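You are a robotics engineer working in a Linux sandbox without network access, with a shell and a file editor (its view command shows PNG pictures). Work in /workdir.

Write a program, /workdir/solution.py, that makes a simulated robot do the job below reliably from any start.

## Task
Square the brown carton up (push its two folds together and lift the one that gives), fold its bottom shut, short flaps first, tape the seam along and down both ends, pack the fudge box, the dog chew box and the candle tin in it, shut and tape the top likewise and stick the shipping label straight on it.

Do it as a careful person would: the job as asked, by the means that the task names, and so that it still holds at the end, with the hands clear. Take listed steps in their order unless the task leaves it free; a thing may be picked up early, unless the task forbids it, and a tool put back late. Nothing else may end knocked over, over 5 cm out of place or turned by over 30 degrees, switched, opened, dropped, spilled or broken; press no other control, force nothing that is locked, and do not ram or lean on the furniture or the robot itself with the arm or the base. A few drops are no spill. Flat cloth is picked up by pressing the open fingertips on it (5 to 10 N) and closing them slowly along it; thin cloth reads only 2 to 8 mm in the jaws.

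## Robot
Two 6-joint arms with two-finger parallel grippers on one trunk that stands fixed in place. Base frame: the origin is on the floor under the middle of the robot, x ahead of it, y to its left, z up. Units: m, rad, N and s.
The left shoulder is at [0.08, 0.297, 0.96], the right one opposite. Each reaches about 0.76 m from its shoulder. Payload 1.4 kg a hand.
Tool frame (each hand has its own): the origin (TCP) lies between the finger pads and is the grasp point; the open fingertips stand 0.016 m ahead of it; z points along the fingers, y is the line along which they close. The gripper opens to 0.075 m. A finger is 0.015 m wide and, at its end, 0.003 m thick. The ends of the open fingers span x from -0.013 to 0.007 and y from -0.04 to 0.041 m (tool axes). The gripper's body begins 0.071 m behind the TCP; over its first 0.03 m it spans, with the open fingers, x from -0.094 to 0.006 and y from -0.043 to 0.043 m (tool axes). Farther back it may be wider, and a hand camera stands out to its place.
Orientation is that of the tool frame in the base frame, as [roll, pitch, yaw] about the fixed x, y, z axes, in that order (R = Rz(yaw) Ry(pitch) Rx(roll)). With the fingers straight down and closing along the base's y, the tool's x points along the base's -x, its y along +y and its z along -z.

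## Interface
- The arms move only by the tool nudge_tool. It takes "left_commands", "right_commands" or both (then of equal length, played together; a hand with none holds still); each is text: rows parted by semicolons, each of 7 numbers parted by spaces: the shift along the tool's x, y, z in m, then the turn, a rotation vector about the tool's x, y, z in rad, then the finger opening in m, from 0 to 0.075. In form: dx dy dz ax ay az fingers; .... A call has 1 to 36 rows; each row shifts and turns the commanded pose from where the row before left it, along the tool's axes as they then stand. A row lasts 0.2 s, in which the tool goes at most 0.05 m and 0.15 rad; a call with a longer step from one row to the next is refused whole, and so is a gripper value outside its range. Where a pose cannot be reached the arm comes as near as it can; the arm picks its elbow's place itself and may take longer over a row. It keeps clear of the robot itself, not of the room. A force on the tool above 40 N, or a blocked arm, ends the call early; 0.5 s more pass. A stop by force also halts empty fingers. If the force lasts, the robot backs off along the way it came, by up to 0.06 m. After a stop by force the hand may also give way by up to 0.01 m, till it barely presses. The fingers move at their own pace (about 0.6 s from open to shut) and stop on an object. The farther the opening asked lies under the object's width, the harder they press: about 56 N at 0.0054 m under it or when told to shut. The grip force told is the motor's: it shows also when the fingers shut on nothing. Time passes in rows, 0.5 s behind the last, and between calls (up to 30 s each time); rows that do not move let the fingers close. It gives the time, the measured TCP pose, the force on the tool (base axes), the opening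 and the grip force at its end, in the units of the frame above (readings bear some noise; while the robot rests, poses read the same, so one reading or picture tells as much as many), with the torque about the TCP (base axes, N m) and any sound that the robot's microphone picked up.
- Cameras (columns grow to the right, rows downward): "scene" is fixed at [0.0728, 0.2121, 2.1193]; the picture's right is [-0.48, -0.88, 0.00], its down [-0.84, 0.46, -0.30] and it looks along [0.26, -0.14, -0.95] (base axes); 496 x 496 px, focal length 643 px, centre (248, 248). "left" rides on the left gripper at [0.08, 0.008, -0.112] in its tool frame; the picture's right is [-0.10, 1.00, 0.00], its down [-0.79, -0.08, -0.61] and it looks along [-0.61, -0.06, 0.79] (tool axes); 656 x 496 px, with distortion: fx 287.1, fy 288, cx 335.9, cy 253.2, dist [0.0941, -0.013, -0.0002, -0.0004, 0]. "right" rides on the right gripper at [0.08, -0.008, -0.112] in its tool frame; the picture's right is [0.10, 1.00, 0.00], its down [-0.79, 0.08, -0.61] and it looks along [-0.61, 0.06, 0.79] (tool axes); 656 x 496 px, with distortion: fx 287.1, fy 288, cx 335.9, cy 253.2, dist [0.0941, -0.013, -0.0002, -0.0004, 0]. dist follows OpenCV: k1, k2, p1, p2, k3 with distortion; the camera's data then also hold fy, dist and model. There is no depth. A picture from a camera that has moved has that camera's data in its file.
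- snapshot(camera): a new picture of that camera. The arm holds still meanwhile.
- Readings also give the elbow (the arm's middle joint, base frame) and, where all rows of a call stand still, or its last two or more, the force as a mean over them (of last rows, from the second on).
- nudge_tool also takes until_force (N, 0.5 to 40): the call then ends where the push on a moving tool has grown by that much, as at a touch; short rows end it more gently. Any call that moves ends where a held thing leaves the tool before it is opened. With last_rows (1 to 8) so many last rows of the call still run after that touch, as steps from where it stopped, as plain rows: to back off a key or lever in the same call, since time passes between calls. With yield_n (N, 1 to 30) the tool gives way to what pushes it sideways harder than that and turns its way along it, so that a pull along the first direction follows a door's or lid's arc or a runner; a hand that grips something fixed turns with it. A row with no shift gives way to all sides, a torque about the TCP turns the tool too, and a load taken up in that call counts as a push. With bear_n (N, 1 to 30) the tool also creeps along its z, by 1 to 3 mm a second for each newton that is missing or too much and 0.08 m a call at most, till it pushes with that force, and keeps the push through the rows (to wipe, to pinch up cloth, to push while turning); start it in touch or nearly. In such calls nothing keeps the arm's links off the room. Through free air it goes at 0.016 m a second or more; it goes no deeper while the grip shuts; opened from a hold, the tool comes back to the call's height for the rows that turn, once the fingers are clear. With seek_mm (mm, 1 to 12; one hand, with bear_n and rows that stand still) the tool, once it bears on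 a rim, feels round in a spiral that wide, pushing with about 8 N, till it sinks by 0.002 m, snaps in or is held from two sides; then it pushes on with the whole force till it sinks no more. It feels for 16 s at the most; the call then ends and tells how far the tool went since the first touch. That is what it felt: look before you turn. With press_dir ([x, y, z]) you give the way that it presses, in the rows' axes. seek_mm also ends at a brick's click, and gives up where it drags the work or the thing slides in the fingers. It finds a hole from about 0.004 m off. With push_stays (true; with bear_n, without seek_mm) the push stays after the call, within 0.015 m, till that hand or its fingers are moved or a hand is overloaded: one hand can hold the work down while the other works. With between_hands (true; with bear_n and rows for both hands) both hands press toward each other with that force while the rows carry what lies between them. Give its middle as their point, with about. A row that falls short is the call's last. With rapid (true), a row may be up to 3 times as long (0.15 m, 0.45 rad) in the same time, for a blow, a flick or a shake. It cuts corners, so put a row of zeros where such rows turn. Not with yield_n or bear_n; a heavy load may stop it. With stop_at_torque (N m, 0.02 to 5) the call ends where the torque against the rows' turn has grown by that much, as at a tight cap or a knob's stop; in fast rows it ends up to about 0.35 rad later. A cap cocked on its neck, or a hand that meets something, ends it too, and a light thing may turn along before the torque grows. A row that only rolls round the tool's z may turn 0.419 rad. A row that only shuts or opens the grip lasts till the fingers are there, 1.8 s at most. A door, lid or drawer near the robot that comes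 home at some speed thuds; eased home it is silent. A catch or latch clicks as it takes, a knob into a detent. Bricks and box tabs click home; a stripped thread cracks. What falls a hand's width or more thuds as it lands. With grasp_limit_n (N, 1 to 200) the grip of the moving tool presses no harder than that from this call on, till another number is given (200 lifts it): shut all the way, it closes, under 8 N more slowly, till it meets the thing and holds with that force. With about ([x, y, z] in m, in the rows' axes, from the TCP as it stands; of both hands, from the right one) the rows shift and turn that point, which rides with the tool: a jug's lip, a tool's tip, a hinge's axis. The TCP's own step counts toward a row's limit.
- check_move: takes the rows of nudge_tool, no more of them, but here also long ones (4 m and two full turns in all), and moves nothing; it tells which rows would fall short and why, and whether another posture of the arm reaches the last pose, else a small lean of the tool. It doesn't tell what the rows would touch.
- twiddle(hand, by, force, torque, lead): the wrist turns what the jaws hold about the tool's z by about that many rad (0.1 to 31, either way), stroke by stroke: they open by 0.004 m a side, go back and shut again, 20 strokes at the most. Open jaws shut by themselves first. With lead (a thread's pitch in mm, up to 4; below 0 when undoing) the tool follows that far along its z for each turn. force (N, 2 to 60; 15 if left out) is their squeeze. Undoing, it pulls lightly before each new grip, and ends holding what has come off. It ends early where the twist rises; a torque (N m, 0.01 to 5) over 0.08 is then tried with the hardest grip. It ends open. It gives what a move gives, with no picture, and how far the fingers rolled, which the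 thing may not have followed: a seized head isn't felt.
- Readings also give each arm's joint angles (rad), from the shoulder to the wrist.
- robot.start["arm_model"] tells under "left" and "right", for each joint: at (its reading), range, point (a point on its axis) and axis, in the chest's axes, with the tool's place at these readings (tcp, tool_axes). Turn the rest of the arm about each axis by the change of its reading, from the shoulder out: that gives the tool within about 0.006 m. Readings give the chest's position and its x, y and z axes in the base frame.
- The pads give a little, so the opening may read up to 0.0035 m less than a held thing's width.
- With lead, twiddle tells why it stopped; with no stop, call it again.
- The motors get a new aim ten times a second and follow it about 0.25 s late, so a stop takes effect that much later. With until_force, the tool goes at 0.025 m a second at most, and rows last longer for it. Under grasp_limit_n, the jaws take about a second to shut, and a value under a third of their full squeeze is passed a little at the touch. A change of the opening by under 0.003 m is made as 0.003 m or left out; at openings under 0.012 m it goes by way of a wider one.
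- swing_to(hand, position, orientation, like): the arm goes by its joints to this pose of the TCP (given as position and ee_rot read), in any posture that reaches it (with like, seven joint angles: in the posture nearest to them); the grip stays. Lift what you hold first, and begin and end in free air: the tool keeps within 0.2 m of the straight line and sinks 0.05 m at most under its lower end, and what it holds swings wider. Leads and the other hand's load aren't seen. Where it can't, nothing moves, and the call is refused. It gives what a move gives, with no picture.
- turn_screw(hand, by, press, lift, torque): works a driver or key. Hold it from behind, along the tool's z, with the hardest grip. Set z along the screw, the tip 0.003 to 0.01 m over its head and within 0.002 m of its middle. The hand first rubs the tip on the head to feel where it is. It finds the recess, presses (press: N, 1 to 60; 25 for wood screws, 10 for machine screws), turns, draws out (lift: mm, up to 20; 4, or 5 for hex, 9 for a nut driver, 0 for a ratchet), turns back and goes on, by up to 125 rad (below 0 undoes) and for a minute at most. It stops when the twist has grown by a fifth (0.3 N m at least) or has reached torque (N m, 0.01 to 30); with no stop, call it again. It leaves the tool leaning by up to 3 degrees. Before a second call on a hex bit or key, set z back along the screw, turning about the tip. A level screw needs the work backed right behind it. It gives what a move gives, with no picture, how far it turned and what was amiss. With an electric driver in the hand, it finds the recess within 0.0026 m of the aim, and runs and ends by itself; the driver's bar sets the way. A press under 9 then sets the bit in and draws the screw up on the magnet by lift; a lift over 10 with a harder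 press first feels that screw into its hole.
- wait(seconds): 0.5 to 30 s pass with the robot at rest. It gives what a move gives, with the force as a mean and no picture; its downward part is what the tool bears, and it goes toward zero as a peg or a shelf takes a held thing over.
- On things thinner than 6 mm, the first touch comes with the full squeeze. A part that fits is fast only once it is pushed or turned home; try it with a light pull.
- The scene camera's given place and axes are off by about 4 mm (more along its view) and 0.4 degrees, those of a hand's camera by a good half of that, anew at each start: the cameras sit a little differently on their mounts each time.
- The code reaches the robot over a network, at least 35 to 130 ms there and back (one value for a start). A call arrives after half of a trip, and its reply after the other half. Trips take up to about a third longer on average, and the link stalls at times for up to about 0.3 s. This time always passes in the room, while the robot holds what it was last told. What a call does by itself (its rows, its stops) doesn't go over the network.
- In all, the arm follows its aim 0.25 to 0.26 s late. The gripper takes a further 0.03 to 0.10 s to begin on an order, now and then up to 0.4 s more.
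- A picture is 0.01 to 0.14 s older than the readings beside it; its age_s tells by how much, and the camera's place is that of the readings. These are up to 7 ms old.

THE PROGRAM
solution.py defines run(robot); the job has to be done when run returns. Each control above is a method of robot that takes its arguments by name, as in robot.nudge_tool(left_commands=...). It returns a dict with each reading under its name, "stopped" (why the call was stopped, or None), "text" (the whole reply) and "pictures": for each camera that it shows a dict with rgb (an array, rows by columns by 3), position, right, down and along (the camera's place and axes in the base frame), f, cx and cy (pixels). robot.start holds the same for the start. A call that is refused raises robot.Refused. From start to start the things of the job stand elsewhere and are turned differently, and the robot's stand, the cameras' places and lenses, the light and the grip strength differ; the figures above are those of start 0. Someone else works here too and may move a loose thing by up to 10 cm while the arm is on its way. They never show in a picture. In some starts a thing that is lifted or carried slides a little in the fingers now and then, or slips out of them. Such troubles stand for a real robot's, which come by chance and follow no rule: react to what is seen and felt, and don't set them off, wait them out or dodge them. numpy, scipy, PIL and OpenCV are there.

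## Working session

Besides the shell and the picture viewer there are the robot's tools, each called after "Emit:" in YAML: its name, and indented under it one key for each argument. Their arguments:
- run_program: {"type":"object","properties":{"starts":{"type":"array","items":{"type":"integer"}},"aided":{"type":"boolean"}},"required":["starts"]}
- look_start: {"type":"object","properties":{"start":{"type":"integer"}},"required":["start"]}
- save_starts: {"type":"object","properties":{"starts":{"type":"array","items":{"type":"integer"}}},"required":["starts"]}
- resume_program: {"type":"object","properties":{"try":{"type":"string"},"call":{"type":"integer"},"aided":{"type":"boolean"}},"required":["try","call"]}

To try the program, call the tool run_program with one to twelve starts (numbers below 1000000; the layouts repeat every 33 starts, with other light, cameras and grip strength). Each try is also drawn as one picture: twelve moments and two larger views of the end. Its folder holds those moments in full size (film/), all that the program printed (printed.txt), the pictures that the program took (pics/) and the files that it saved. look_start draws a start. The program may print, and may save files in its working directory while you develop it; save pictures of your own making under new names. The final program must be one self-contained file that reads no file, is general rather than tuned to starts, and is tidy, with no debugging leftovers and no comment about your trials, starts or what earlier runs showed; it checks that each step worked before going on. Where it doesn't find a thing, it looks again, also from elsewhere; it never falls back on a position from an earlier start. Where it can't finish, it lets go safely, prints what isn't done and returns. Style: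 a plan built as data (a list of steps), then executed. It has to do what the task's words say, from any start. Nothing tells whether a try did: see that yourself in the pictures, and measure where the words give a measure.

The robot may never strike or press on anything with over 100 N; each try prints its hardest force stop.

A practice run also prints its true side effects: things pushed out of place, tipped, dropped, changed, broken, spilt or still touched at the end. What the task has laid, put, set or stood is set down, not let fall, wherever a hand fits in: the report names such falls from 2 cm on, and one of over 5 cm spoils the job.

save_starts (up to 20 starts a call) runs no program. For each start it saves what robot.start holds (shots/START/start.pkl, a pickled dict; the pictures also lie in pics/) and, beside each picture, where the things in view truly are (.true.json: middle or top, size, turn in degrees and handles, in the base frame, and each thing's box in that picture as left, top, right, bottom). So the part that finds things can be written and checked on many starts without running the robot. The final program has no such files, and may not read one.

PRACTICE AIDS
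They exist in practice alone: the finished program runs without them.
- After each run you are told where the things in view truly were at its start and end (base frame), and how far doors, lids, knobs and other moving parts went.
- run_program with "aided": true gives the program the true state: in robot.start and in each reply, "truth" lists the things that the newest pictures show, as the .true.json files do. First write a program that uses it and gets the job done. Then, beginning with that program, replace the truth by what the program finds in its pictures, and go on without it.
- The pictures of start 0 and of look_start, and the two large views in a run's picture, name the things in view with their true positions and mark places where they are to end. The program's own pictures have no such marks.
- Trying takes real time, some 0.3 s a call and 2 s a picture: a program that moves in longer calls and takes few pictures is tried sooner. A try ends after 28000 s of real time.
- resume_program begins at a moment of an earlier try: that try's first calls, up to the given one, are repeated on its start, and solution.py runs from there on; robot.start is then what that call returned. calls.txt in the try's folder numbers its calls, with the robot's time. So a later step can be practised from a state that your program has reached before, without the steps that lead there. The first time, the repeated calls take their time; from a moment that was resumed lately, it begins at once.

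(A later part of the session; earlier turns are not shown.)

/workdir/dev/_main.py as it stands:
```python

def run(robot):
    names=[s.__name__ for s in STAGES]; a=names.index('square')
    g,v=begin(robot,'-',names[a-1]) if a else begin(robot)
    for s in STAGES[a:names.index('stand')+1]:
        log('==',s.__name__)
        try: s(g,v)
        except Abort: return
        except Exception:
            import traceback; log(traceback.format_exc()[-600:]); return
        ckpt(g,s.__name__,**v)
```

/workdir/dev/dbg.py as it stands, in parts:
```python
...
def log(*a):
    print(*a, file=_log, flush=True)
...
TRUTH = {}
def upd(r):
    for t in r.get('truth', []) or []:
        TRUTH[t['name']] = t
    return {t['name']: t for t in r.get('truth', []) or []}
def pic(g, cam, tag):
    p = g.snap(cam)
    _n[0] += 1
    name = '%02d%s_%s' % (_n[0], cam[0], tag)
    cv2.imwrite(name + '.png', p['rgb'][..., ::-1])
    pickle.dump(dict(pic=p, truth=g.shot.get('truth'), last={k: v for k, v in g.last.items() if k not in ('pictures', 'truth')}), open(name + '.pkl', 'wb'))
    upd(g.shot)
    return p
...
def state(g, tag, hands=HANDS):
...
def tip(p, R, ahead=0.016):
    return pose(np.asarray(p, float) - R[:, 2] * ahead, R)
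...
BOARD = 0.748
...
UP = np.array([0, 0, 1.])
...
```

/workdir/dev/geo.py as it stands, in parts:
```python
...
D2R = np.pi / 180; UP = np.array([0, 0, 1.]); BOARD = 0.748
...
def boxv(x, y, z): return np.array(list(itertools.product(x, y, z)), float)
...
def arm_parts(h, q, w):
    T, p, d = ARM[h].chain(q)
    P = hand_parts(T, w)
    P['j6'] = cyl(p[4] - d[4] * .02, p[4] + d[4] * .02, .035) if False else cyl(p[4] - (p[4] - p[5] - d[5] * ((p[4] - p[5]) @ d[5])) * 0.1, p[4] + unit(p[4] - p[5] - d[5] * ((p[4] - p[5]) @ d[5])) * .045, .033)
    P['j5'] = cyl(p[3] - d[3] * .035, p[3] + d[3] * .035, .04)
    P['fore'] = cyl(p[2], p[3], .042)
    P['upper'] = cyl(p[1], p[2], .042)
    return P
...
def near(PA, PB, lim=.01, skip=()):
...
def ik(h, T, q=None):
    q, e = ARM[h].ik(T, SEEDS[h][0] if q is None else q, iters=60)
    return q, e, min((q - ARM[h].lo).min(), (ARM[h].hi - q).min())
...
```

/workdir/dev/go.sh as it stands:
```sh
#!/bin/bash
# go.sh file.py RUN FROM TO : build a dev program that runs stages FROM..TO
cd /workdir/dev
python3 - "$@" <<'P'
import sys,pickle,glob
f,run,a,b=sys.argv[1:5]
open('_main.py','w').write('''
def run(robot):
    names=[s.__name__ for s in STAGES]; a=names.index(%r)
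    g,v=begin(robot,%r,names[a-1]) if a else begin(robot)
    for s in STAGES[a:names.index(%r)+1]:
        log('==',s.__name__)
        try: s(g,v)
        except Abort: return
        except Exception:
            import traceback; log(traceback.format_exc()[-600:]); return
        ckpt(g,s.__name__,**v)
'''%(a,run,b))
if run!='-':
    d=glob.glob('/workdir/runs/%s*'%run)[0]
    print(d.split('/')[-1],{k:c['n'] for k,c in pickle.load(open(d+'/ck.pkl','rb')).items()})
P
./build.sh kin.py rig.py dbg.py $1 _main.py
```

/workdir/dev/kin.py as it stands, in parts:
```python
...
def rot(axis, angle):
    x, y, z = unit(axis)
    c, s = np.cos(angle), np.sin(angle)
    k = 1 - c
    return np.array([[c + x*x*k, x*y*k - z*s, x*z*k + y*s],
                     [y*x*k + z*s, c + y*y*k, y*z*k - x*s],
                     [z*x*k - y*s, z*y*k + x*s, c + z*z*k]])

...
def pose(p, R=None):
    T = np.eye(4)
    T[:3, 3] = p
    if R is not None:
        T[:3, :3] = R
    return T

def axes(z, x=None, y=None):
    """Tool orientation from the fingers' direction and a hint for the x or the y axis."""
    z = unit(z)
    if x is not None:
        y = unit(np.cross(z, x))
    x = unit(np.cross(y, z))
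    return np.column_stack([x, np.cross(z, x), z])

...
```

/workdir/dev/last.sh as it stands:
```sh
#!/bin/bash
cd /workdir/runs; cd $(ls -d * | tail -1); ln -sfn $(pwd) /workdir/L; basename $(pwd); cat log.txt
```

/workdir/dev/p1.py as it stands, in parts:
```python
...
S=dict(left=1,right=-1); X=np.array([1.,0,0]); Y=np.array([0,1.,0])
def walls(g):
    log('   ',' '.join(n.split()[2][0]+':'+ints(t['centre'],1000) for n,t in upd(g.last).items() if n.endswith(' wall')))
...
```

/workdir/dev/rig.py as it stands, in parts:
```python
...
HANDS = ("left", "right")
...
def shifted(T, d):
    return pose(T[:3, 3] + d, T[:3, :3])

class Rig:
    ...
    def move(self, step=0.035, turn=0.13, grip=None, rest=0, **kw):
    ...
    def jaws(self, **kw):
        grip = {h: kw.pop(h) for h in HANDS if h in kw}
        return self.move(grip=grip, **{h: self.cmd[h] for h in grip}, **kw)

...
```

```bash
cd /workdir/dev; cat p1.py; cat geo.py; cat mont.py
```

```text
from dbg import *
S=dict(left=1,right=-1); X=np.array([1.,0,0]); Y=np.array([0,1.,0])
def walls(g):
    log('   ',' '.join(n.split()[2][0]+':'+ints(t['centre'],1000) for n,t in upd(g.last).items() if n.endswith(' wall')))
def Rb(b): return axes([np.cos(b*D2R),0,-np.sin(b*D2R)],y=[0,1,0])
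def square(g,v):
    c=np.array(TRUTH['brown carton']['centre']); yaw=TRUTH['brown carton']['yaw']*D2R
    u=np.array([np.cos(yaw),np.sin(yaw),0]); up=UP; c[2]=BOARD; fw=np.cross(up,u)
    def RLf(th): return axes(u*np.sin(th*D2R)-up*np.cos(th*D2R)+fw*0.35,x=[-1,0,0])
    def RRf(th): return axes(-u*np.sin(th*D2R)-up*np.cos(th*D2R),x=[-1,0,0])
    RL=RLf(38); RR=RRf(15)
    pl=c-u*0.13-fw*0.005; pr=c+u*0.31
    g.move(left=tip(pl+up*0.15,RL),right=tip(pr+up*0.15,RR),grip=dict(left=0,right=0))
    g.move(left=tip(pl-up*0.002,RL),right=tip(pr-up*0.002,RR),step=0.02)
    g.move(left=shifted(g.cmd['left'],u*0.025),right=shifted(g.cmd['right'],-u*0.04),step=0.008); state(g,'in',[])
    def at(a,D): return tip(c-u*.12+D*(u*np.cos(a*D2R)+up*np.sin(a*D2R))-up*0.002,RRf(15-a*0.4))
    g.move(right=[at(4,0.39),at(15,0.39),at(25,0.39),at(30,0.39),at(30,0.35),at(33,0.31),at(35,0.28)],step=0.015); state(g,'sq',[])
    d=np.array([.483,-.11,BOARD])-c
    g.move(left=shifted(g.cmd['left'],up*.014-u*.012),step=.01)
    g.move(left=shifted(g.cmd['left'],d),right=shifted(g.cmd['right'],d),step=.01); state(g,'shift',[]); c=c+d
    v['c']=c; v['u']=u
def further(g,v):
    c,u=v['c'],v['u']; up=UP; fw=np.cross(UP,u)
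    def RRf(th): return axes(-u*np.sin(th*D2R)-up*np.cos(th*D2R)+fw*.2,x=[-1,0,0])
    def at(W):
        return tip(c+u*.125+.17*(u*np.cos(W*D2R)+up*np.sin(W*D2R))-up*.008,RRf(0))
    L=g.cmd['left']; p=L[:3,3]+L[:3,2]*.016
    g.move(left=tip(p-up*.003,axes(u*np.sin(55*D2R)-up*np.cos(55*D2R)+fw*0.35,x=[-1,0,0])),right=at(95),step=.01,turn=.06); state(g,'tilt')
    for W in (110,120,128):
        g.move(right=at(W),step=.01); state(g,'W%d'%W)
    pic(g,'scene','far')
    g.move(right=[at(W) for W in (115,100,85,70,55)]+[shifted(at(50),u*.03+up*.03)],step=.015); state(g,'back',[])
    g.move(left=shifted(g.cmd['left'],-u*.05+up*.08))
    W=TRUTH['brown carton right wall']['now']*D2R; v['W']=W
    v['c']=np.array(TRUTH['brown carton']['centre'])+.085*(u*np.cos(W)+up*np.sin(W))
def pinch(g,v):
    c,u=v['c'],v['u']; fw=np.cross(UP,u)
    P={h:c-fw*.12-u*S[h]*.12 for h in HANDS}
    Q=rot(X,(np.pi/2-v['W'])*.8)
    g.move(**{h:[pose(P[h]+[-.0,S[h]*.07,.15],Rb(45)),pose(P[h]+[-.032,S[h]*.05,.03],Q@Rb(30)),pose(P[h]+[-.034,0,.005],Q@Rb(28)),pose(P[h],Q@Rb(22))] for h in HANDS},grip=dict(left=.05,right=.05),step=.025,rest=1); state(g,'pre'); walls(g)
    pic(g,'scene','pre')
    g.jaws(left=0,right=0,grasp_limit_n=20); state(g,'pinch'); walls(g)
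    P={h:P[h]*[1,1,0]+UP*.838 for h in HANDS}
    g.move(**{h:pose(P[h],Rb(22)) for h in HANDS},turn=.08); state(g,'sq'); walls(g)
    v['p0']=(P['left']+P['right'])/2
def stand(g,v):
    p0=v['p0']; zp=p0[2]-BOARD
    def corner(a): return rot(Y,a*D2R)@np.array([-.25,0,zp])
    K0=p0-corner(0); K1=np.array([.45-.087,-.08,BOARD])
    def at(a,s,lift): return K0+(K1-K0)*s+corner(a)+UP*lift
    g.move(**{h:[pose(at(a,a/60*.8,.02*min(1,a/10))+Y*S[h]*.12,Rb(22+a)) for a in np.linspace(5,60,8)] for h in HANDS},step=.02,turn=.09,rest=2); state(g,'turn'); walls(g)
    pic(g,'scene','turn')
    g.move(**{h:pose(at(60,.9,-.008)+Y*S[h]*.12,Rb(82)) for h in HANDS},step=.01); state(g,'touch'); walls(g)
    g.jaws(left=0,right=0,grasp_limit_n=3); state(g,'light'); walls(g)
    g.move(**{h:[pose(at(a,.9,-.008)+Y*S[h]*.12,Rb(82-(a-60)*.35)) for a in np.linspace(66,90,5)] for h in HANDS},step=.01,rest=2); state(g,'drag'); walls(g)
    g.jaws(left=.05,right=.05,grasp_limit_n=200); state(g,'open'); walls(g)
    pic(g,'scene','end')
STAGES=[square,further,pinch,stand]
"""Offline geometry: hand/arm/carton as convex pieces, clearance and drawing."""
import sys; sys.path.insert(0, '/workdir/dev')
from rig import *
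import pickle, cv2, itertools
from scipy.spatial import ConvexHull
np.set_printoptions(precision=3, suppress=True, linewidth=170)
D2R = np.pi / 180; UP = np.array([0, 0, 1.]); BOARD = 0.748
S0 = pickle.load(open('/workdir/shots/0/start.pkl', 'rb'))
ARM = {h: Arm(S0, h) for h in HANDS}
def tip(p, R, ahead=0.016): return pose(np.asarray(p, float) - R[:, 2] * ahead, R)
def boxv(x, y, z): return np.array(list(itertools.product(x, y, z)), float)
def tf(T, P): return np.asarray(P) @ T[:3, :3].T + T[:3, 3]
def cyl(a, b, r, n=8):
    a, b = np.array(a, float), np.array(b, float); d = unit(b - a); e = unit(np.cross(d, [0.3, 0.5, 0.81])); f = np.cross(d, e)
    ring = np.array([r * (np.cos(t) * e + np.sin(t) * f) for t in np.arange(n) * 2 * np.pi / n])
    return np.r_[a + ring, b + ring]
def hand_parts(T, w):
    P = {}
    for s, n in ((1, 'f+'), (-1, 'f-')):
        P[n] = np.r_[boxv((-.008, .007), (s * w / 2, s * (w / 2 + .003)), (.016,)), boxv((-.066, .007), (s * w / 2, s * (w / 2 + .026)), (-.068,))]
    P['body'] = boxv((-.094, .006), (-.043, .043), (-.101, -.071))
    P['motor'] = cyl((-.044, 0, -.1), (-.044, 0, -.2), .032)
    P['cam'] = np.r_[boxv((.068, .096), (-.018, .018), (-.128, -.1))]
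    P['stalk'] = boxv((-.02, .07), (-.006, .006), (-.128, -.116))
    return {k: tf(T, v) for k, v in P.items()}
def arm_parts(h, q, w):
    T, p, d = ARM[h].chain(q)
    P = hand_parts(T, w)
    P['j6'] = cyl(p[4] - d[4] * .02, p[4] + d[4] * .02, .035) if False else cyl(p[4] - (p[4] - p[5] - d[5] * ((p[4] - p[5]) @ d[5])) * 0.1, p[4] + unit(p[4] - p[5] - d[5] * ((p[4] - p[5]) @ d[5])) * .045, .033)
    P['j5'] = cyl(p[3] - d[3] * .035, p[3] + d[3] * .035, .04)
    P['fore'] = cyl(p[2], p[3], .042)
    P['upper'] = cyl(p[1], p[2], .042)
    return P
LEN, WID, HGT, FLAP = .24, .17, .101, .085
def carton_parts(T, W=90, flaps={}):
    """Frame: x along the long walls, y front->back, z bottom->top, origin mid."""
    c, s = np.cos(W * D2R), np.sin(W * D2R); e = np.array([c, s, 0]) * WID / 2; x = np.array([LEN / 2, 0, 0])
    K = [-x - e, x - e, x + e, -x + e]; P = {}
    for n, a, b in zip('frbl', K, K[1:] + K[:1]):
        d = unit(b - a); inn = np.cross(UP, d)
        P[n + 'W'] = np.array([p + UP * z + inn * t for p in (a, b) for z in (-HGT / 2, HGT / 2) for t in (-.002, .002)])
        for end, sg in (('b', -1), ('t', 1)):
            an = flaps.get(n + end, 0) * D2R; v = UP * sg * np.cos(an) + inn * np.sin(an); nn = np.cross(d, v)
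            P[n + end] = np.array([p + UP * sg * HGT / 2 + v * l + nn * t for p in (a + d * .003, b - d * .003) for l in (0, FLAP) for t in (-.002, .002)])
    return {k: tf(T, v) for k, v in P.items()}
def dist(A, B):
    """Distance of convex hulls (0 if they meet), by Frank-Wolfe steps."""
    v = A.mean(0) - B.mean(0); lo = -1
    for i in range(60):
        n = np.linalg.norm(v)
        if n < 2e-4: return 0.
        s = A[np.argmin(A @ v)] - B[np.argmax(B @ v)]
        lo = max(lo, s @ v / n)
        if n - lo < 5e-4 or lo > .06: break
        d = s - v; v = v + d * np.clip(-(v @ d) / (d @ d), 0, 1)
    return max(lo, 0.)
def near(PA, PB, lim=.01, skip=()):
    out = []
    for a, A in PA.items():
        for b, B in PB.items():
            if (a, b) in skip: continue
            if np.any(A.min(0) - B.max(0) > lim) or np.any(B.min(0) - A.max(0) > lim): continue
            d = dist(A, B)
            if d < lim: out.append((a, b, round(d * 1000)))
    return out
SEEDS = {'left': [np.array([.2, .8, 1.7, .3, 1.57, 0])], 'right': [np.array([.2, .8, 1.7, .3, 1.57, 0])]}
def ik(h, T, q=None):
    q, e = ARM[h].ik(T, SEEDS[h][0] if q is None else q, iters=60)
    return q, e, min((q - ARM[h].lo).min(), (ARM[h].hi - q).min())
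def draw(groups, name='a', c=(.4, 0, .95), sc=550, size=420, frames=None):
    def one(groups):
        ims = []
        for u, v in (((0, -1, 0), (-1, 0, 0)), ((0, -1, 0), (0, 0, -1)), ((1, 0, 0), (0, 0, -1))):
            im = np.full((size, size, 3), 255, np.uint8)
            for P, col in groups:
                for V in P.values():
                    px = np.c_[(V - c) @ u, (V - c) @ v] * sc + size / 2
                    cv2.polylines(im, [cv2.convexHull(px.astype(np.int32))], True, col, 1, cv2.LINE_AA)
            ims.append(im)
        return np.hstack(ims)
    cv2.imwrite('/workdir/v/%s.png' % name, np.vstack([one(g) for g in (frames or [groups])]))
#!/usr/bin/env python3
# usage: mont.py out cols scale file...   (file may end with :x0,y0,x1,y1 crop and @180)
import sys,os
from PIL import Image, ImageDraw
out,cols,scale=sys.argv[1],int(sys.argv[2]),float(sys.argv[3])
ims=[]
for f in sys.argv[4:]:
    flip=f.endswith('@180'); f=f.replace('@180','')
    crop=None
    if ':' in f: f,c=f.split(':'); crop=tuple(map(int,c.split(',')))
    im=Image.open(f).convert('RGB')
    if crop: im=im.crop(crop)
    if flip: im=im.rotate(180)
    im=im.resize((int(im.width*scale),int(im.height*scale)),Image.LANCZOS)
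    d=ImageDraw.Draw(im); d.rectangle((0,0,90,11),fill='black'); d.text((1,0),os.path.basename(f)[:-4],fill='yellow')
    ims.append(im)
w=max(i.width for i in ims);h=max(i.height for i in ims)
W=Image.new('RGB',(w*cols,h*((len(ims)+cols-1)//cols)))
for k,i in enumerate(ims): W.paste(i,(w*(k%cols),h*(k//cols)))
W.save('/workdir/v/'+out+'.png')
```

View /workdir/start0/pics/000_scene.png

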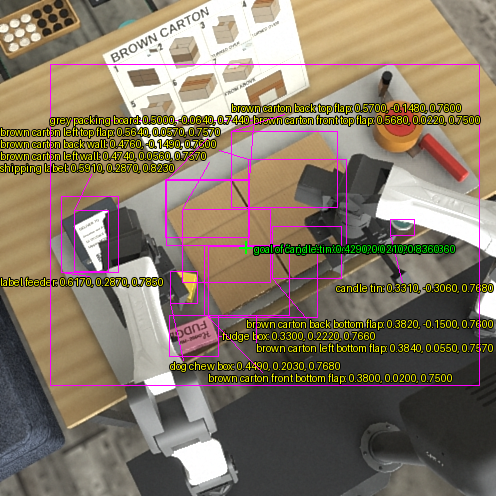

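```bash
cd /workdir; ls runs; ls runs/025*; cat runs/025*/log.txt; python3 -c "
import json;d=json.load(open('shots/11/pics/000_scene.true.json'))
for t in (d if isinstance(d,list) else d.get('things',d)): print(t)
"; ls shots/11 shots/11/pics
```

```text
003_start0
004_start0
005_start11
006_start11
007_start11
008_start11
009_start11
010_start11
011_start11
012_start11
013_start11
014_start11
015_start11
016_start11
017_start11
018_start11
019_start11
020_start11
021_start11
022_start11
023_start11
024_start11
025_start11
026_start11
01s_far.pkl
01s_far.png
02s_abort.pkl
02s_abort.png
calls.txt
ck.pkl
film
film.png
log.txt
pics
printed.txt
solution.py
== square
in t6 C[425,-5,750 y-90 t0] L[545,260,823 y-90 t0] Fu[310,240,766 y-86 t0] Do[418,236,768 y-146 t0] Ti[315,-355,768 y-90 t0] bb=0 lb=0 rb=0 bt=0 ft=0 lt=0 rt=0 W=2
sq t12 C[420,-7,751 y-92 t0] W=90
shift t16 C[476,-104,750 y-88 t0] W=92
CKPT square call 6
== further
tilt t17 C[477,-112,750 y-90 t0] W=94 |l 476,26,765 e3,6,-1 r1,0,1 F0,1,1 w0.0 |r 479,-225,924 e0,-5,-1 r-1,0,0 F3,0,3 w0.0
W110 t19 C[476,-112,751 y-91 t0] W=109 |l 476,26,765 e3,6,0 r1,0,1 F0,1,1 w0.0 |r 478,-183,916 e-2,-6,1 r-1,0,0 F-2,-2,0 w0.0
W120 t20 C[477,-114,751 y-90 t1] W=118 |l 476,26,765 e3,6,0 r1,0,1 F0,2,0 w0.0 |r 480,-163,907 e0,-13,4 r-2,0,0 F3,-2,1 w0.0
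W128 t21 C[478,-128,757 y-90 t3] W=134 |l 476,26,765 e3,7,0 r1,0,1 F1,1,0 w0.0 |r 480,-145,892 e0,-14,3 r-3,0,0 F-7,-5,-1 w0.0
back t26 C[478,-124,750 y-90 t0] G[439,-466,777 y10 t0] fb=0 W=67
CKPT further call 13
== pinch
  lean right 358,-277,828 0mm 7deg
  extra {'right hand out of reach, approached as far as the arm can': "row 18 (row 18: the arm would meet the robot's body; short by 0.011 m and 0.017 rad)"}
ABORT row 18 (row 18: the arm would meet the robot's body; short by 0.011 m and 0.017 rad) t31 C[536,-95,750 y-109 t0] bb=2 fb=1 W=30 |l 326,-37,833 e0,0,0 r0,0,0 F0,4,1 w49.8 |r 328,-288,844 e0,0,0 r0,0,0 F-1,-1,1 w49.8
{'name': 'brown carton', 'centre': [0.425, -0.005, 0.75], 'size': [0.24, 0.101, 0.004], 'yaw': -90.0, 'tilt': 0, 'foot_top_z': [0.748, 0.751]}
{'name': 'fudge box', 'centre': [0.31, 0.24, 0.766], 'size': [0.11, 0.052, 0.036], 'yaw': -86.0, 'tilt': 0, 'foot_top_z': [0.748, 0.784], 'box': [146, 215, 180, 250]}
{'name': 'brown carton inside', 'top': [0.38, -0.005, 0.836], 'size': [0.228, 0.158], 'yaw': -90.0}
{'name': 'dog chew box', 'centre': [0.418, 0.236, 0.768], 'size': [0.1, 0.055, 0.04], 'yaw': -146.0, 'tilt': 0, 'foot_top_z': [0.748, 0.788], 'box': [183, 207, 223, 241]}
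{'name': 'candle tin', 'centre': [0.315, -0.355, 0.768], 'size': [0.055, 0.055, 0.04], 'yaw': -90.0, 'tilt': 0, 'foot_top_z': [0.748, 0.788], 'box': [240, 386, 276, 431]}
{'name': 'shipping label', 'centre': [0.545, 0.26, 0.823], 'size': [0.076, 0.114, 0.0], 'yaw': -90.0, 'tilt': 0, 'foot_top_z': [0.822, 0.824], 'box': [220, 184, 270, 203]}
{'name': 'brown carton left bottom flap', 'centre': [0.335, 0.03, 0.757], 'handles': [[0.3, 0.003, 0.758]], 'moves': 'turns', 'axis': [0.0, -1.0, 0.03], 'pivot': [0.378, 0.03, 0.757], 'now': 0.0, 'shut_open': [90.0, 0.0], 'box': [169, 255, 228, 303]}
{'name': 'brown carton back bottom flap', 'centre': [0.331, -0.175, 0.76], 'handles': [[0.296, -0.214, 0.76]], 'moves': 'turns', 'axis': [0.0, -1.0, 0.0], 'pivot': [0.374, -0.175, 0.76], 'now': 0.0, 'shut_open': [90.0, 0.0], 'box': [188, 294, 275, 388]}
{'name': 'brown carton front bottom flap', 'centre': [0.331, -0.005, 0.75], 'handles': [[0.296, 0.034, 0.75]], 'moves': 'turns', 'axis': [0.0, 1.0, 0.0], 'pivot': [0.374, -0.005, 0.75], 'now': 0.0, 'shut_open': [90.0, 0.0], 'box': [168, 264, 224, 328]}
{'name': 'brown carton left wall', 'centre': [0.425, 0.03, 0.757], 'moves': 'turns', 'axis': [-1.0, 0.0, 0.0], 'pivot': [0.425, -0.055, 0.758], 'now': 2.0, 'shut_open': [90.0, 0.0], 'box': [203, 246, 269, 292]}
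{'name': 'label feeder', 'centre': [0.571, 0.26, 0.785], 'size': [0.12, 0.118, 0.075], 'yaw': -90.0, 'tilt': 0, 'foot_top_z': [0.748, 0.823], 'box': [227, 180, 282, 228]}
{'name': 'brown carton right bottom flap', 'centre': [0.335, -0.21, 0.753], 'handles': [[0.3, -0.183, 0.752]], 'moves': 'turns', 'axis': [0.0, 1.0, -0.03], 'pivot': [0.378, -0.21, 0.753], 'now': -0.0, 'shut_open': [90.0, 0.0], 'box': [230, 373, 275, 389]}
{'name': 'brown carton back wall', 'centre': [0.425, -0.175, 0.76], 'moves': 'turns', 'axis': [-1.0, 0.0, 0.0], 'pivot': [0.425, -0.295, 0.758], 'now': 178.0, 'shut_open': [90.0, 0.0], 'box': [226, 282, 328, 374]}
{'name': 'brown carton left top flap', 'centre': [0.515, 0.03, 0.757], 'handles': [[0.55, 0.03, 0.757]], 'moves': 'turns', 'axis': [0.0, 1.0, -0.03], 'pivot': [0.472, 0.03, 0.757], 'now': 0.0, 'shut_open': [90.0, 0.0], 'box': [241, 240, 303, 282]}
{'name': 'grey packing board', 'centre': [0.45, -0.09, 0.744], 'size': [0.92, 0.37, 0.008], 'yaw': -90.0, 'tilt': 0, 'foot_top_z': [0.74, 0.748], 'box': [137, 202, 496, 496]}
{'name': 'brown carton right wall', 'centre': [0.425, -0.21, 0.753], 'moves': 'turns', 'axis': [-1.0, 0.0, 0.0], 'pivot': [0.425, -0.125, 0.751], 'now': 2.0, 'shut_open': [90.0, 0.0], 'box': [277, 358, 326, 375]}
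shots/11:
pics
start.pkl

shots/11/pics:
000_left.json
000_left.png
000_left.true.json
000_right.json
000_right.png
000_right.true.json
000_scene.json
000_scene.png
000_scene.true.json
```

```bash
cd /workdir/dev; cat > t5.py <<'E'
from geo import *
Y=np.array([0,1.,0])
def R(b,psi,s): return rot(Y,b*D2R)@axes([np.cos(psi*D2R),np.sin(psi*D2R),0],y=[0,0,s])
STAND={'s':boxv((-.3,.15),(-.45,.45),(.5,.88))}
for s in (1,-1):
  for psi in (0,20,35):
    out=[]
    for p,b in (((.33,-.19,.906),10),((.37,-.19,.906),0),((.37,-.19,.906),15),((.42,-.19,.906),0),((.42,-.1,1.0),40),((.45,-.08,1.03),60),((.47,-.08,1.03),70),((.47,-.08,1.03),80),((.535,-.08,.99),60),((.535,-.08,.99),70),((.535,-.12,.99),75)):
        T=pose(p,R(b,psi,s)); q,e,m=ik('right',T)
        n=near({k:v for k,v in arm_parts('right',q,.03).items() if k!='upper'},STAND,.03)
        out.append('%d/%d%s'%(e*1000,np.degrees(m),'!%d'%min(x[2] for x in n) if n else ''))
    print(s,psi,'camera y %.1f'%R(0,psi,s)[1,0],' '.join(out))
E
python3 t5.py
```

```text
1 0 camera y 1.0 48/0 47/0 10/0 39/0 0/4 0/1 0/2 0/0 0/6 0/6 0/11
1 20 camera y 0.9 43/0 45/0 2/0 36/0 0/14 0/9 0/10 0/10 0/13 0/12 0/17
1 35 camera y 0.8 17/0 36/0 0/5 26/0 0/18 0/13 0/13 0/13 0/16 0/15 0/20
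-1 0 camera y -1.0 0/2!16 32/0!29 0/9 27/0!24 0/54 0/26 0/6 20/0 0/28 3/0 4/0
-1 20 camera y -0.9 35/0 45/0 3/0 39/0 0/49 0/42 0/25 0/7 0/45 0/26 0/18
-1 35 camera y -0.8 55/0 48/0 15/0 39/0 0/43 0/52 0/36 0/21 0/48 0/38 0/27
```

```bash
cd /workdir/dev; python3 - <<'E'
s=open('p1.py').read()
a=s.index('def pinch'); 
s=s[:a]+'''def Rf(b,psi=20): return rot(Y,b*D2R)@axes([np.cos(psi*D2R),np.sin(psi*D2R),0],y=[0,0,-1])
def pinch(g,v):
    W=v['W']; c=np.array(TRUTH['brown carton']['centre']); u=v['u']; fw=np.cross(UP,u)
    P=c+.17*(u*np.cos(W)+UP*np.sin(W))-fw*.108
    g.move(left=shifted(g.cmd['left'],[-.05,.1,.1]))
    g.move(right=[shifted(g.cmd['right'],[-.08,0,.08]),pose(P+[-.075,-.08,.06],Rf(45)),pose(P+[-.06,-.02,.022],Rf(35)),pose(P+UP*.005,Rf(25))],grip=dict(right=.06),step=.025,rest=1); state(g,'pre'); walls(g)
    pic(g,'scene','pre')
    g.jaws(right=0); state(g,'pinch'); walls(g)
    v['P']=P
def stand(g,v):
    P=v['P']; K=np.array([.365,-.08,BOARD])
    def at(a): return K+rot(Y,a*D2R)@np.array([-.243,0,.17])
    g.move(right=[pose(P+[.02,.02,.1],Rf(42)),pose(at(65)+UP*.025,Rf(76))],step=.02,turn=.09,rest=2); state(g,'up'); walls(g)
    pic(g,'scene','up')
    g.move(right=[pose(at(a),Rf(76)) for a in (65,70,75,80,85,90)],step=.015,rest=2); state(g,'down'); walls(g)
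    g.jaws(right=.04); state(g,'open'); walls(g)
    g.move(right=[shifted(g.cmd['right'],[-.02,-.02,.07]),shifted(g.cmd['right'],[-.1,-.22,.1])]); state(g,'off'); walls(g)
    pic(g,'scene','end')
STAGES=[square,further,pinch,stand]
'''
open('p1.py','w').write(s)
E
./go.sh p1.py 025 pinch stand
```

```text
025_start11 {'square': 6, 'further': 13}
built
```

Emit:
resume_program:
  try: "025_start11"
  call: 13
  aided: true

```text
start 11: the program ran to its end; ended at 46 s after 10 calls; force stops 0; side effects: none; picture: runs/027_start11/film.png
truly, at the start (base frame, m): brown carton middle [0.425, -0.005, 0.75], turned -90.0 degrees; fudge box middle [0.31, 0.24, 0.766], turned -86.0 degrees; brown carton inside top [0.38, -0.005, 0.836], turned -90.0 degrees; dog chew box middle [0.418, 0.236, 0.768], turned -146.0 degrees; candle tin middle [0.315, -0.355, 0.768], turned -90.0 degrees; shipping label middle [0.545, 0.26, 0.823], turned -90.0 degrees; brown carton left bottom flap middle [0.335, 0.03, 0.757], turned to 0.0 degrees (shut 90.0, open 0.0); brown carton back bottom flap middle [0.331, -0.175, 0.76], turned to 0.0 degrees (shut 90.0, open 0.0); brown carton front bottom flap middle [0.331, -0.005, 0.75], turned to 0.0 degrees (shut 90.0, open 0.0); brown carton left wall middle [0.425, 0.03, 0.757], turned to 2.0 degrees (shut 90.0, open 0.0); label feeder middle [0.571, 0.26, 0.785], turned -90.0 degrees; brown carton right bottom flap middle [0.335, -0.21, 0.753], turned to -0.0 degrees (shut 90.0, open 0.0); brown carton back wall middle [0.425, -0.175, 0.76], turned to 178.0 degrees (shut 90.0, open 0.0); brown carton left top flap middle [0.515, 0.03, 0.757], turned to 0.0 degrees (shut 90.0, open 0.0); grey packing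 board middle [0.45, -0.09, 0.744], turned -90.0 degrees; brown carton right wall middle [0.425, -0.21, 0.753], turned to 2.0 degrees (shut 90.0, open 0.0)
truly, at the end (base frame, m): brown carton middle [0.357, -0.04, 0.884], turned -88.0 degrees; fudge box middle [0.31, 0.24, 0.766], turned -86.0 degrees; brown carton inside top [0.443, -0.036, 0.929], turned -88.0 degrees; dog chew box middle [0.418, 0.236, 0.768], turned -146.0 degrees; candle tin middle [0.315, -0.355, 0.768], turned -90.0 degrees; shipping label middle [0.545, 0.26, 0.823], turned -90.0 degrees; brown carton left bottom flap middle [0.438, 0.064, 0.974], turned to 0.0 degrees (shut 90.0, open 0.0); brown carton left wall middle [0.438, 0.064, 0.884], turned to 75.5 degrees (shut 90.0, open 0.0); brown carton right bottom flap middle [0.445, -0.18, 0.974], turned to -0.5 degrees (shut 90.0, open 0.0); brown carton left top flap middle [0.438, 0.064, 0.795], turned to -0.2 degrees (shut 90.0, open 0.0); brown carton front bottom flap middle [0.357, -0.04, 0.978], turned to 0.5 degrees (shut 90.0, open 0.0); label feeder middle [0.571, 0.26, 0.785], turned -90.0 degrees; brown carton right wall middle [0.446, -0.179, 0.884], turned to 75.5 degrees (shut 90.0, open 0.0); brown carton front top flap middle [0.357, -0.04, 0.791], turned to 0.7 degrees (shut 90.0, open 0.0); brown carton back bottom flap middle [0.526, -0.076, 0.978], turned to 0.6 degrees (shut 90.0, open 0.0); brown carton back wall middle [0.526, -0.076, 0.884], turned to 104.5 degrees (shut 90.0, open 0.0)
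truly, parts that move: brown carton left bottom flap turns from 90 (shut) to 0 (open) degrees: 0 at the start, 0 to 0 on the way, 0 at the end; brown carton back bottom flap turns from 90 (shut) to 0 (open) degrees: 0 at the start, -13.4 to 11.4 on the way, 0.6 at the end; brown carton front bottom flap turns from 90 (shut) to 0 (open) degrees: 0 at the start, 0 to 0.5 on the way, 0.5 at the end; brown carton left wall turns from 90 (shut) to 0 (open) degrees: 2 at the start, 2 to 133.8 on the way, 75.5 at the end; brown carton right bottom flap turns from 90 (shut) to 0 (open) degrees: -0 at the start, -0.5 to -0 on the way, -0.5 at the end; brown carton back wall turns from 90 (shut) to 0 (open) degrees: 178 at the start, 46.2 to 178 on the way, 104.5 at the end; brown carton left top flap turns from 90 (shut) to 0 (open) degrees: 0 at the start, -0.2 to 0 on the way, -0.2 at the end; brown carton right wall turns from 90 (shut) to 0 (open) degrees: 2 at the start, 2 to 133.8 on the way, 75.5 at the end
```

```bash
cd /workdir; dev/last.sh; ls L/*.png; dev/mont.py a 3 0.9 L/0*.png
```

```text
027_start11
resumed 26.8 26.8 0,0,0,0,0,0
== pinch
pre t34 C[478,-124,750 y-90 t0] L[545,260,823 y-90 t0] Fu[310,240,766 y-86 t0] Do[418,236,768 y-146 t0] Ti[315,-355,768 y-90 t0] bb=0 fb=0 lb=0 rb=0 bt=0 W=67 |l 423,166,943 e0,-3,-3 r0,1,0 F0,-1,0 w0.0 |r 368,-185,912 e-2,5,1 r0,0,0 F0,0,2 w60.2
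    b:478,-190,910 r:479,-279,829 l:478,-35,831
pinch t35 C[468,-87,762 y-91 t7] bb=-13 rt=0 W=52 |l 423,166,943 e0,-3,-3 r0,1,0 F0,-1,0 w0.0 |r 375,-184,926 e5,6,15 r2,-3,0 F0,0,1 w2.7
    b:483,-192,898 r:473,-261,829 l:478,-18,831
CKPT pinch call 17
== stand
up t39 C[296,-35,896 y-89 t70] bb=-6 lt=0 W=68 |l 423,166,943 e1,-3,-2 r0,0,0 F0,0,0 w0.0 |r 416,-81,1064 e0,-1,-2 r-1,0,0 F-2,-2,-3 w2.7
    b:449,-92,955 l:371,58,919 r:373,-185,932
down t42 C[364,-39,884 y-88 t90] bb=11 bt=1 W=76 |l 423,166,944 e1,-3,-2 r0,0,0 F0,0,0 w0.0 |r 522,-72,997 e-13,8,6 r2,2,0 F-6,-2,-1 w2.7
    b:533,-75,885 l:445,65,884 r:452,-179,885
open t43 C[357,-40,884 y-88 t90] bb=1 |l 423,166,944 e1,-3,-2 r0,0,0 F0,0,-1 w0.0 |r 531,-76,995 e-4,4,4 r0,0,0 F1,1,1 w39.8
    b:526,-76,884 l:438,64,884 r:446,-179,884
  lean right 435,-300,1091 0mm 2deg
off t46 ft=1 |l 423,166,944 e1,-3,-2 r0,0,0 F1,-1,-1 w0.0 |r 437,-298,1089 e2,2,-2 r0,0,0 F2,1,2 w39.8
    l:438,64,884 r:446,-179,884 b:526,-76,884
CKPT stand call 23
L/01s_pre.png
L/02s_up.png
L/03s_end.png
L/film.png
```

View /workdir/v/a.png

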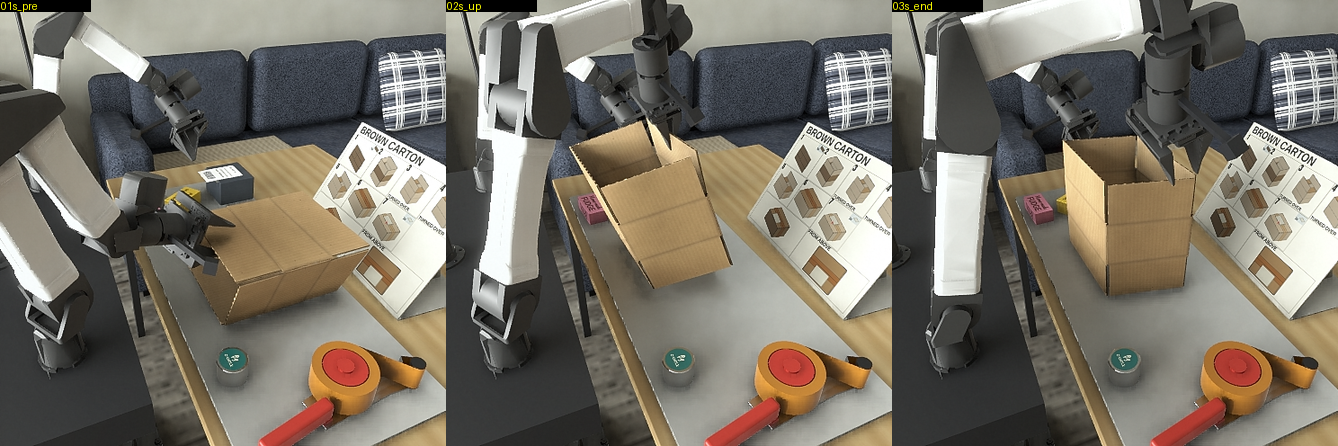

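```bash
cd /workdir; cd dev; python3 - <<'E'
s=open('p1.py').read()
s=s.replace("STAGES=[square,further,pinch,stand]",'''def T_(n): return np.array(TRUTH['brown carton'+n]['centre'])
def frame(g):
    c=T_(''); yaw=TRUTH['brown carton']['yaw']*D2R; u=np.array([np.cos(yaw),np.sin(yaw),0]); fw=np.cross(UP,u)
    W=[TRUTH[n]['now'] for n in ('brown carton right wall','brown carton left wall') if n in upd(g.shot)][0]*D2R
    e=u*np.cos(W)+fw*np.sin(W)
    return c+e*.085,u,e
def short(g,v):
    pic(g,'scene','a'); c,u,e=frame(g); c[2]=BOARD+.186
    n=np.cross(UP,e)
    def at(h,th,r=.06):
        o=n*S[h]; R=axes(-o*np.sin(37*D2R)-UP*np.cos(37*D2R)+X*.15,x=o)
        return tip(c-u*S[h]*.12+r*(UP*np.cos(th*D2R)-o*np.sin(th*D2R)),R)
    g.move(**{h:[shifted(at(h,-35),UP*.08),at(h,-30)] for h in HANDS},grip=dict(left=0,right=0),rest=1); state(g,'pre')
    for ths in ((-15,0,15,30,45),(60,75,90),(100,110,120),(128,135)):
        g.move(**{h:[at(h,t) for t in ths] for h in HANDS},step=.012); state(g,'th%d'%ths[-1])
    pic(g,'scene','in')
    g.move(**{h:[at(h,110),at(h,80),shifted(at(h,40),UP*.04+n*S[h]*.05)] for h in HANDS},step=.02,rest=1); state(g,'out',[])
    pic(g,'scene','out'); state(g,'out',[]); log({k[13:]:t['now'] for k,t in upd(g.shot).items() if 'now' in t})
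STAGES=[square,further,pinch,stand,short]''')
open('p1.py','w').write(s)
E
./go.sh p1.py 027 short short
```

```text
027_start11 {'pinch': 17, 'stand': 23}
built
```

Emit:
resume_program:
  try: "027_start11"
  call: 23
  aided: true

```text
start 11: the program ran to its end; ended at 60 s after 9 calls; force stops 0; side effects: none; picture: runs/028_start11/film.png
truly, at the start (base frame, m): brown carton middle [0.425, -0.005, 0.75], turned -90.0 degrees; fudge box middle [0.31, 0.24, 0.766], turned -86.0 degrees; brown carton inside top [0.38, -0.005, 0.836], turned -90.0 degrees; dog chew box middle [0.418, 0.236, 0.768], turned -146.0 degrees; candle tin middle [0.315, -0.355, 0.768], turned -90.0 degrees; shipping label middle [0.545, 0.26, 0.823], turned -90.0 degrees; brown carton left bottom flap middle [0.335, 0.03, 0.757], turned to 0.0 degrees (shut 90.0, open 0.0); brown carton back bottom flap middle [0.331, -0.175, 0.76], turned to 0.0 degrees (shut 90.0, open 0.0); brown carton front bottom flap middle [0.331, -0.005, 0.75], turned to 0.0 degrees (shut 90.0, open 0.0); brown carton left wall middle [0.425, 0.03, 0.757], turned to 2.0 degrees (shut 90.0, open 0.0); label feeder middle [0.571, 0.26, 0.785], turned -90.0 degrees; brown carton right bottom flap middle [0.335, -0.21, 0.753], turned to -0.0 degrees (shut 90.0, open 0.0); brown carton back wall middle [0.425, -0.175, 0.76], turned to 178.0 degrees (shut 90.0, open 0.0); brown carton left top flap middle [0.515, 0.03, 0.757], turned to 0.0 degrees (shut 90.0, open 0.0); grey packing board middle [0.45, -0.09, 0.744], turned -90.0 degrees; brown carton right wall middle [0.425, -0.21, 0.753], turned to 2.0 degrees (shut 90.0, open 0.0)
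truly, at the end (base frame, m): brown carton middle [0.453, -0.109, 0.884], turned -30.0 degrees; fudge box middle [0.31, 0.24, 0.766], turned -86.0 degrees; dog chew box middle [0.418, 0.236, 0.768], turned -146.0 degrees; candle tin middle [0.315, -0.355, 0.768], turned -90.0 degrees; brown carton front bottom flap middle [0.454, -0.109, 0.978], turned to 0.7 degrees (shut 90.0, open 0.0); brown carton left bottom flap middle [0.426, -0.008, 0.974], turned to 1.5 degrees (shut 90.0, open 0.0); brown carton left wall middle [0.425, -0.007, 0.884], turned to 57.2 degrees (shut 90.0, open 0.0); brown carton back bottom flap middle [0.606, -0.029, 0.978], turned to 0.5 degrees (shut 90.0, open 0.0); brown carton right bottom flap middle [0.634, -0.131, 0.974], turned to 0.7 degrees (shut 90.0, open 0.0); brown carton back wall middle [0.607, -0.029, 0.884], turned to 122.8 degrees (shut 90.0, open 0.0); brown carton right wall middle [0.635, -0.131, 0.884], turned to 57.2 degrees (shut 90.0, open 0.0); brown carton front top flap middle [0.453, -0.109, 0.791], turned to -0.2 degrees (shut 90.0, open 0.0); brown carton left top flap middle [0.425, -0.007, 0.795], turned to -0.2 degrees (shut 90.0, open 0.0); grey packing board middle [0.45, -0.091, 0.744], turned -90.0 degrees; brown carton right top flap middle [0.634, -0.131, 0.795], turned to 0.5 degrees (shut 90.0, open 0.0); red tape gun middle [0.439, -0.466, 0.777], turned 10.0 degrees
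truly, parts that move: brown carton left bottom flap turns from 90 (shut) to 0 (open) degrees: 0 at the start, 0 to 4.2 on the way, 1.5 at the end; brown carton back bottom flap turns from 90 (shut) to 0 (open) degrees: 0 at the start, -13.4 to 11.4 on the way, 0.5 at the end; brown carton front bottom flap turns from 90 (shut) to 0 (open) degrees: 0 at the start, -2.3 to 0.7 on the way, 0.7 at the end; brown carton left wall turns from 90 (shut) to 0 (open) degrees: 2 at the start, 2 to 75.7 on the way, 57.2 at the end; brown carton right bottom flap turns from 90 (shut) to 0 (open) degrees: -0 at the start, -0.5 to 1 on the way, 0.7 at the end; brown carton back wall turns from 90 (shut) to 0 (open) degrees: 178 at the start, 104.3 to 178 on the way, 122.8 at the end; brown carton left top flap turns from 90 (shut) to 0 (open) degrees: 0 at the start, -0.2 to 0 on the way, -0.2 at the end; brown carton right wall turns from 90 (shut) to 0 (open) degrees: 2 at the start, 2 to 75.7 on the way, 57.2 at the end
```

```bash
cd /workdir; dev/last.sh; dev/mont.py a 3 0.9 L/0*.png; cat L/calls.txt | cut -c1-100 | tail -3
```

```text
028_start11
resumed 45.8 45.8 0,0,0,0,0,0
== short
pre t50 C[357,-40,884 y-88 t90] Fu[310,240,766 y-86 t0] Do[418,236,768 y-146 t0] Ti[315,-355,768 y-90 t0] bb=1 fb=0 lb=0 rb=0 bt=1 ft=1 lt=0 rt=0 W=76 |l 442,101,997 e0,1,-2 r0,1,0 F2,0,1 w0.0 |r 434,-214,997 e0,3,-2 r0,0,0 F-1,0,-1 w0.0
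th45 t53 C[410,-41,884 y-61 t90] fb=-2 lb=4 rb=1 bt=0 ft=-1 W=33 |l 431,40,1001 e5,10,11 r0,-1,1 F4,3,6 w0.0 |r 462,-159,1002 e13,-13,13 r-2,-4,-2 F1,-4,5 w0.0
th90 t55 C[430,-96,884 y-26 t90] bb=0 fb=1 lb=1 bt=1 ft=0 W=42 |l 425,16,955 e3,4,8 r0,-1,0 F1,1,2 w0.0 |r 455,-132,953 e2,-3,6 r-1,-1,-1 F0,-2,3 w0.0
th120 t56 C[438,-93,884 y-20 t90] fb=0 lb=2 W=36 |l 426,15,932 e2,-5,15 r-2,-1,-1 F-1,1,4 w0.0 |r 457,-132,931 e6,4,15 r1,-3,0 F0,-1,3 w0.0
th135 t57 C[439,-94,884 y-20 t90] |l 431,22,922 e5,-7,17 r-3,-2,-1 F1,0,5 w0.0 |r 457,-139,920 e8,7,16 r2,-3,0 F-3,-2,4 w0.0
out t60 C[453,-109,884 y-30 t90] fb=1 W=57
out t60
{'front bottom flap': 0.7, 'left bottom flap': 1.5, 'left wall': 57.2, 'back bottom flap': 0.5, 'right bottom flap': 0.7, 'back wall': 122.8, 'right wall': 57.2, 'front top flap': -0.2, 'left top flap': -0.2, 'right top flap': 0.5, 'back top flap': 1.0}
CKPT short call 32
30 56.8 s snapshot
31 59.6 s nudge_tool
32 59.6 s snapshot
```

```bash
cd /workdir; cd dev; python3 - <<'E'
s=open('p1.py').read()
a=s.index("    g.jaws(right=.04)"); b=s.index("def T_(n)")
s=s[:a]+s[b:]
a=s.index("def short(g,v)")
s=s[:a]+'''def flaps(g): pic(g,'scene','f'); log({k[13:].replace(' flap',''):t['now'] for k,t in upd(g.shot).items() if 'now' in t and 'top' not in k})
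def short1(g,v):
    c=T_(' back wall')-X*.085; c[2]=BOARD+.186
    def at(h,th,r=.06):
        o=Y*S[h]; R=axes(-o*np.sin(40*D2R)-UP*np.cos(40*D2R)+X*.3,x=o)
        return tip(c+o*.12+r*(UP*np.cos(th*D2R)-o*np.sin(th*D2R))-X*.01,R)
    h='left'
    g.move(left=[shifted(at(h,-30),UP*.06+Y*.03),shifted(at(h,-30),Y*.02)],grip=dict(left=0),rest=1); state(g,'pre')
    for ths in ((-15,0),(15,30),(45,60),(75,90),(100,110,120),(128,135)):
        g.move(left=[at(h,t) for t in ths],step=.012); state(g,'th%d'%ths[-1])
    flaps(g)
    g.move(left=[at(h,110),at(h,80),shifted(at(h,40),UP*.04+Y*.05)],step=.02,rest=1); state(g,'out',[])
    flaps(g)
STAGES=[square,further,pinch,stand,short1]
'''
s=s.replace("    pic(g,'scene','up')\n","")
open('p1.py','w').write(s)
E
./go.sh p1.py 027 stand short1
```

```text
027_start11 {'pinch': 17, 'stand': 23}
built
```

Emit:
resume_program:
  try: "027_start11"
  call: 17
  aided: true

```text
start 11: the program ran to its end; ended at 57 s after 12 calls; force stops 0; side effects: parcel back bottom is still touched; picture: runs/029_start11/film.png
truly, at the start (base frame, m): brown carton middle [0.425, -0.005, 0.75], turned -90.0 degrees; fudge box middle [0.31, 0.24, 0.766], turned -86.0 degrees; brown carton inside top [0.38, -0.005, 0.836], turned -90.0 degrees; dog chew box middle [0.418, 0.236, 0.768], turned -146.0 degrees; candle tin middle [0.315, -0.355, 0.768], turned -90.0 degrees; shipping label middle [0.545, 0.26, 0.823], turned -90.0 degrees; brown carton left bottom flap middle [0.335, 0.03, 0.757], turned to 0.0 degrees (shut 90.0, open 0.0); brown carton back bottom flap middle [0.331, -0.175, 0.76], turned to 0.0 degrees (shut 90.0, open 0.0); brown carton front bottom flap middle [0.331, -0.005, 0.75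], turned to 0.0 degrees (shut 90.0, open 0.0); brown carton left wall middle [0.425, 0.03, 0.757], turned to 2.0 degrees (shut 90.0, open 0.0); label feeder middle [0.571, 0.26, 0.785], turned -90.0 degrees; brown carton right bottom flap middle [0.335, -0.21, 0.753], turned to -0.0 degrees (shut 90.0, open 0.0); brown carton back wall middle [0.425, -0.175, 0.76], turned to 178.0 degrees (shut 90.0, open 0.0); brown carton left top flap middle [0.515, 0.03, 0.757], turned to 0.0 degrees (shut 90.0, open 0.0); grey packing board middle [0.45, -0.09, 0.744], turned -90.0 degrees; brown carton right wall middle [0.425, -0.21, 0.753], turned to 2.0 degrees (shut 90.0, open 0.0)
truly, at the end (base frame, m): brown carton middle [0.4, -0.184, 0.885], turned -89.0 degrees; fudge box middle [0.31, 0.24, 0.766], turned -86.0 degrees; dog chew box middle [0.418, 0.236, 0.768], turned -146.0 degrees; candle tin middle [0.315, -0.355, 0.768], turned -90.0 degrees; shipping label middle [0.545, 0.26, 0.823], turned -90.0 degrees; brown carton back bottom flap middle [0.535, -0.089, 0.978], turned to 12.5 degrees (shut 90.0, open 0.0); brown carton left bottom flap middle [0.467, -0.012, 0.974], turned to -4.8 degrees (shut 90.0, open 0.0); brown carton back wall middle [0.545, -0.09, 0.885], turned to 57.4 degrees (shut 90.0, open 0.0); brown carton left wall middle [0.469, -0.016, 0.884], turned to 122.6 degrees (shut 90.0, open 0.0); brown carton front bottom flap middle [0.4, -0.184, 0.979], turned to 0.5 degrees (shut 90.0, open 0.0); brown carton right bottom flap middle [0.475, -0.258, 0.976], turned to -0.8 degrees (shut 90.0, open 0.0); brown carton back top flap middle [0.544, -0.091, 0.792], turned to 1.1 degrees (shut 90.0, open 0.0); brown carton right wall middle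 [0.475, -0.259, 0.886], turned to 122.6 degrees (shut 90.0, open 0.0); brown carton left top flap middle [0.469, -0.016, 0.794], turned to -0.2 degrees (shut 90.0, open 0.0); brown carton front top flap middle [0.399, -0.185, 0.792], turned to -1.4 degrees (shut 90.0, open 0.0); grey packing board middle [0.45, -0.091, 0.744], turned -90.0 degrees
truly, parts that move: brown carton left bottom flap turns from 90 (shut) to 0 (open) degrees: 0 at the start, -4.8 to 3 on the way, -4.8 at the end; brown carton back bottom flap turns from 90 (shut) to 0 (open) degrees: 0 at the start, -13.4 to 12.5 on the way, 12.5 at the end; brown carton front bottom flap turns from 90 (shut) to 0 (open) degrees: 0 at the start, 0 to 0.5 on the way, 0.5 at the end; brown carton left wall turns from 90 (shut) to 0 (open) degrees: 2 at the start, 2 to 122.6 on the way, 122.6 at the end; brown carton right bottom flap turns from 90 (shut) to 0 (open) degrees: -0 at the start, -0.8 to -0 on the way, -0.8 at the end; brown carton back wall turns from 90 (shut) to 0 (open) degrees: 178 at the start, 57.4 to 178 on the way, 57.4 at the end; brown carton left top flap turns from 90 (shut) to 0 (open) degrees: 0 at the start, -0.2 to 0 on the way, -0.2 at the end; brown carton right wall turns from 90 (shut) to 0 (open) degrees: 2 at the start, 2 to 122.6 on the way, 122.6 at the end
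```

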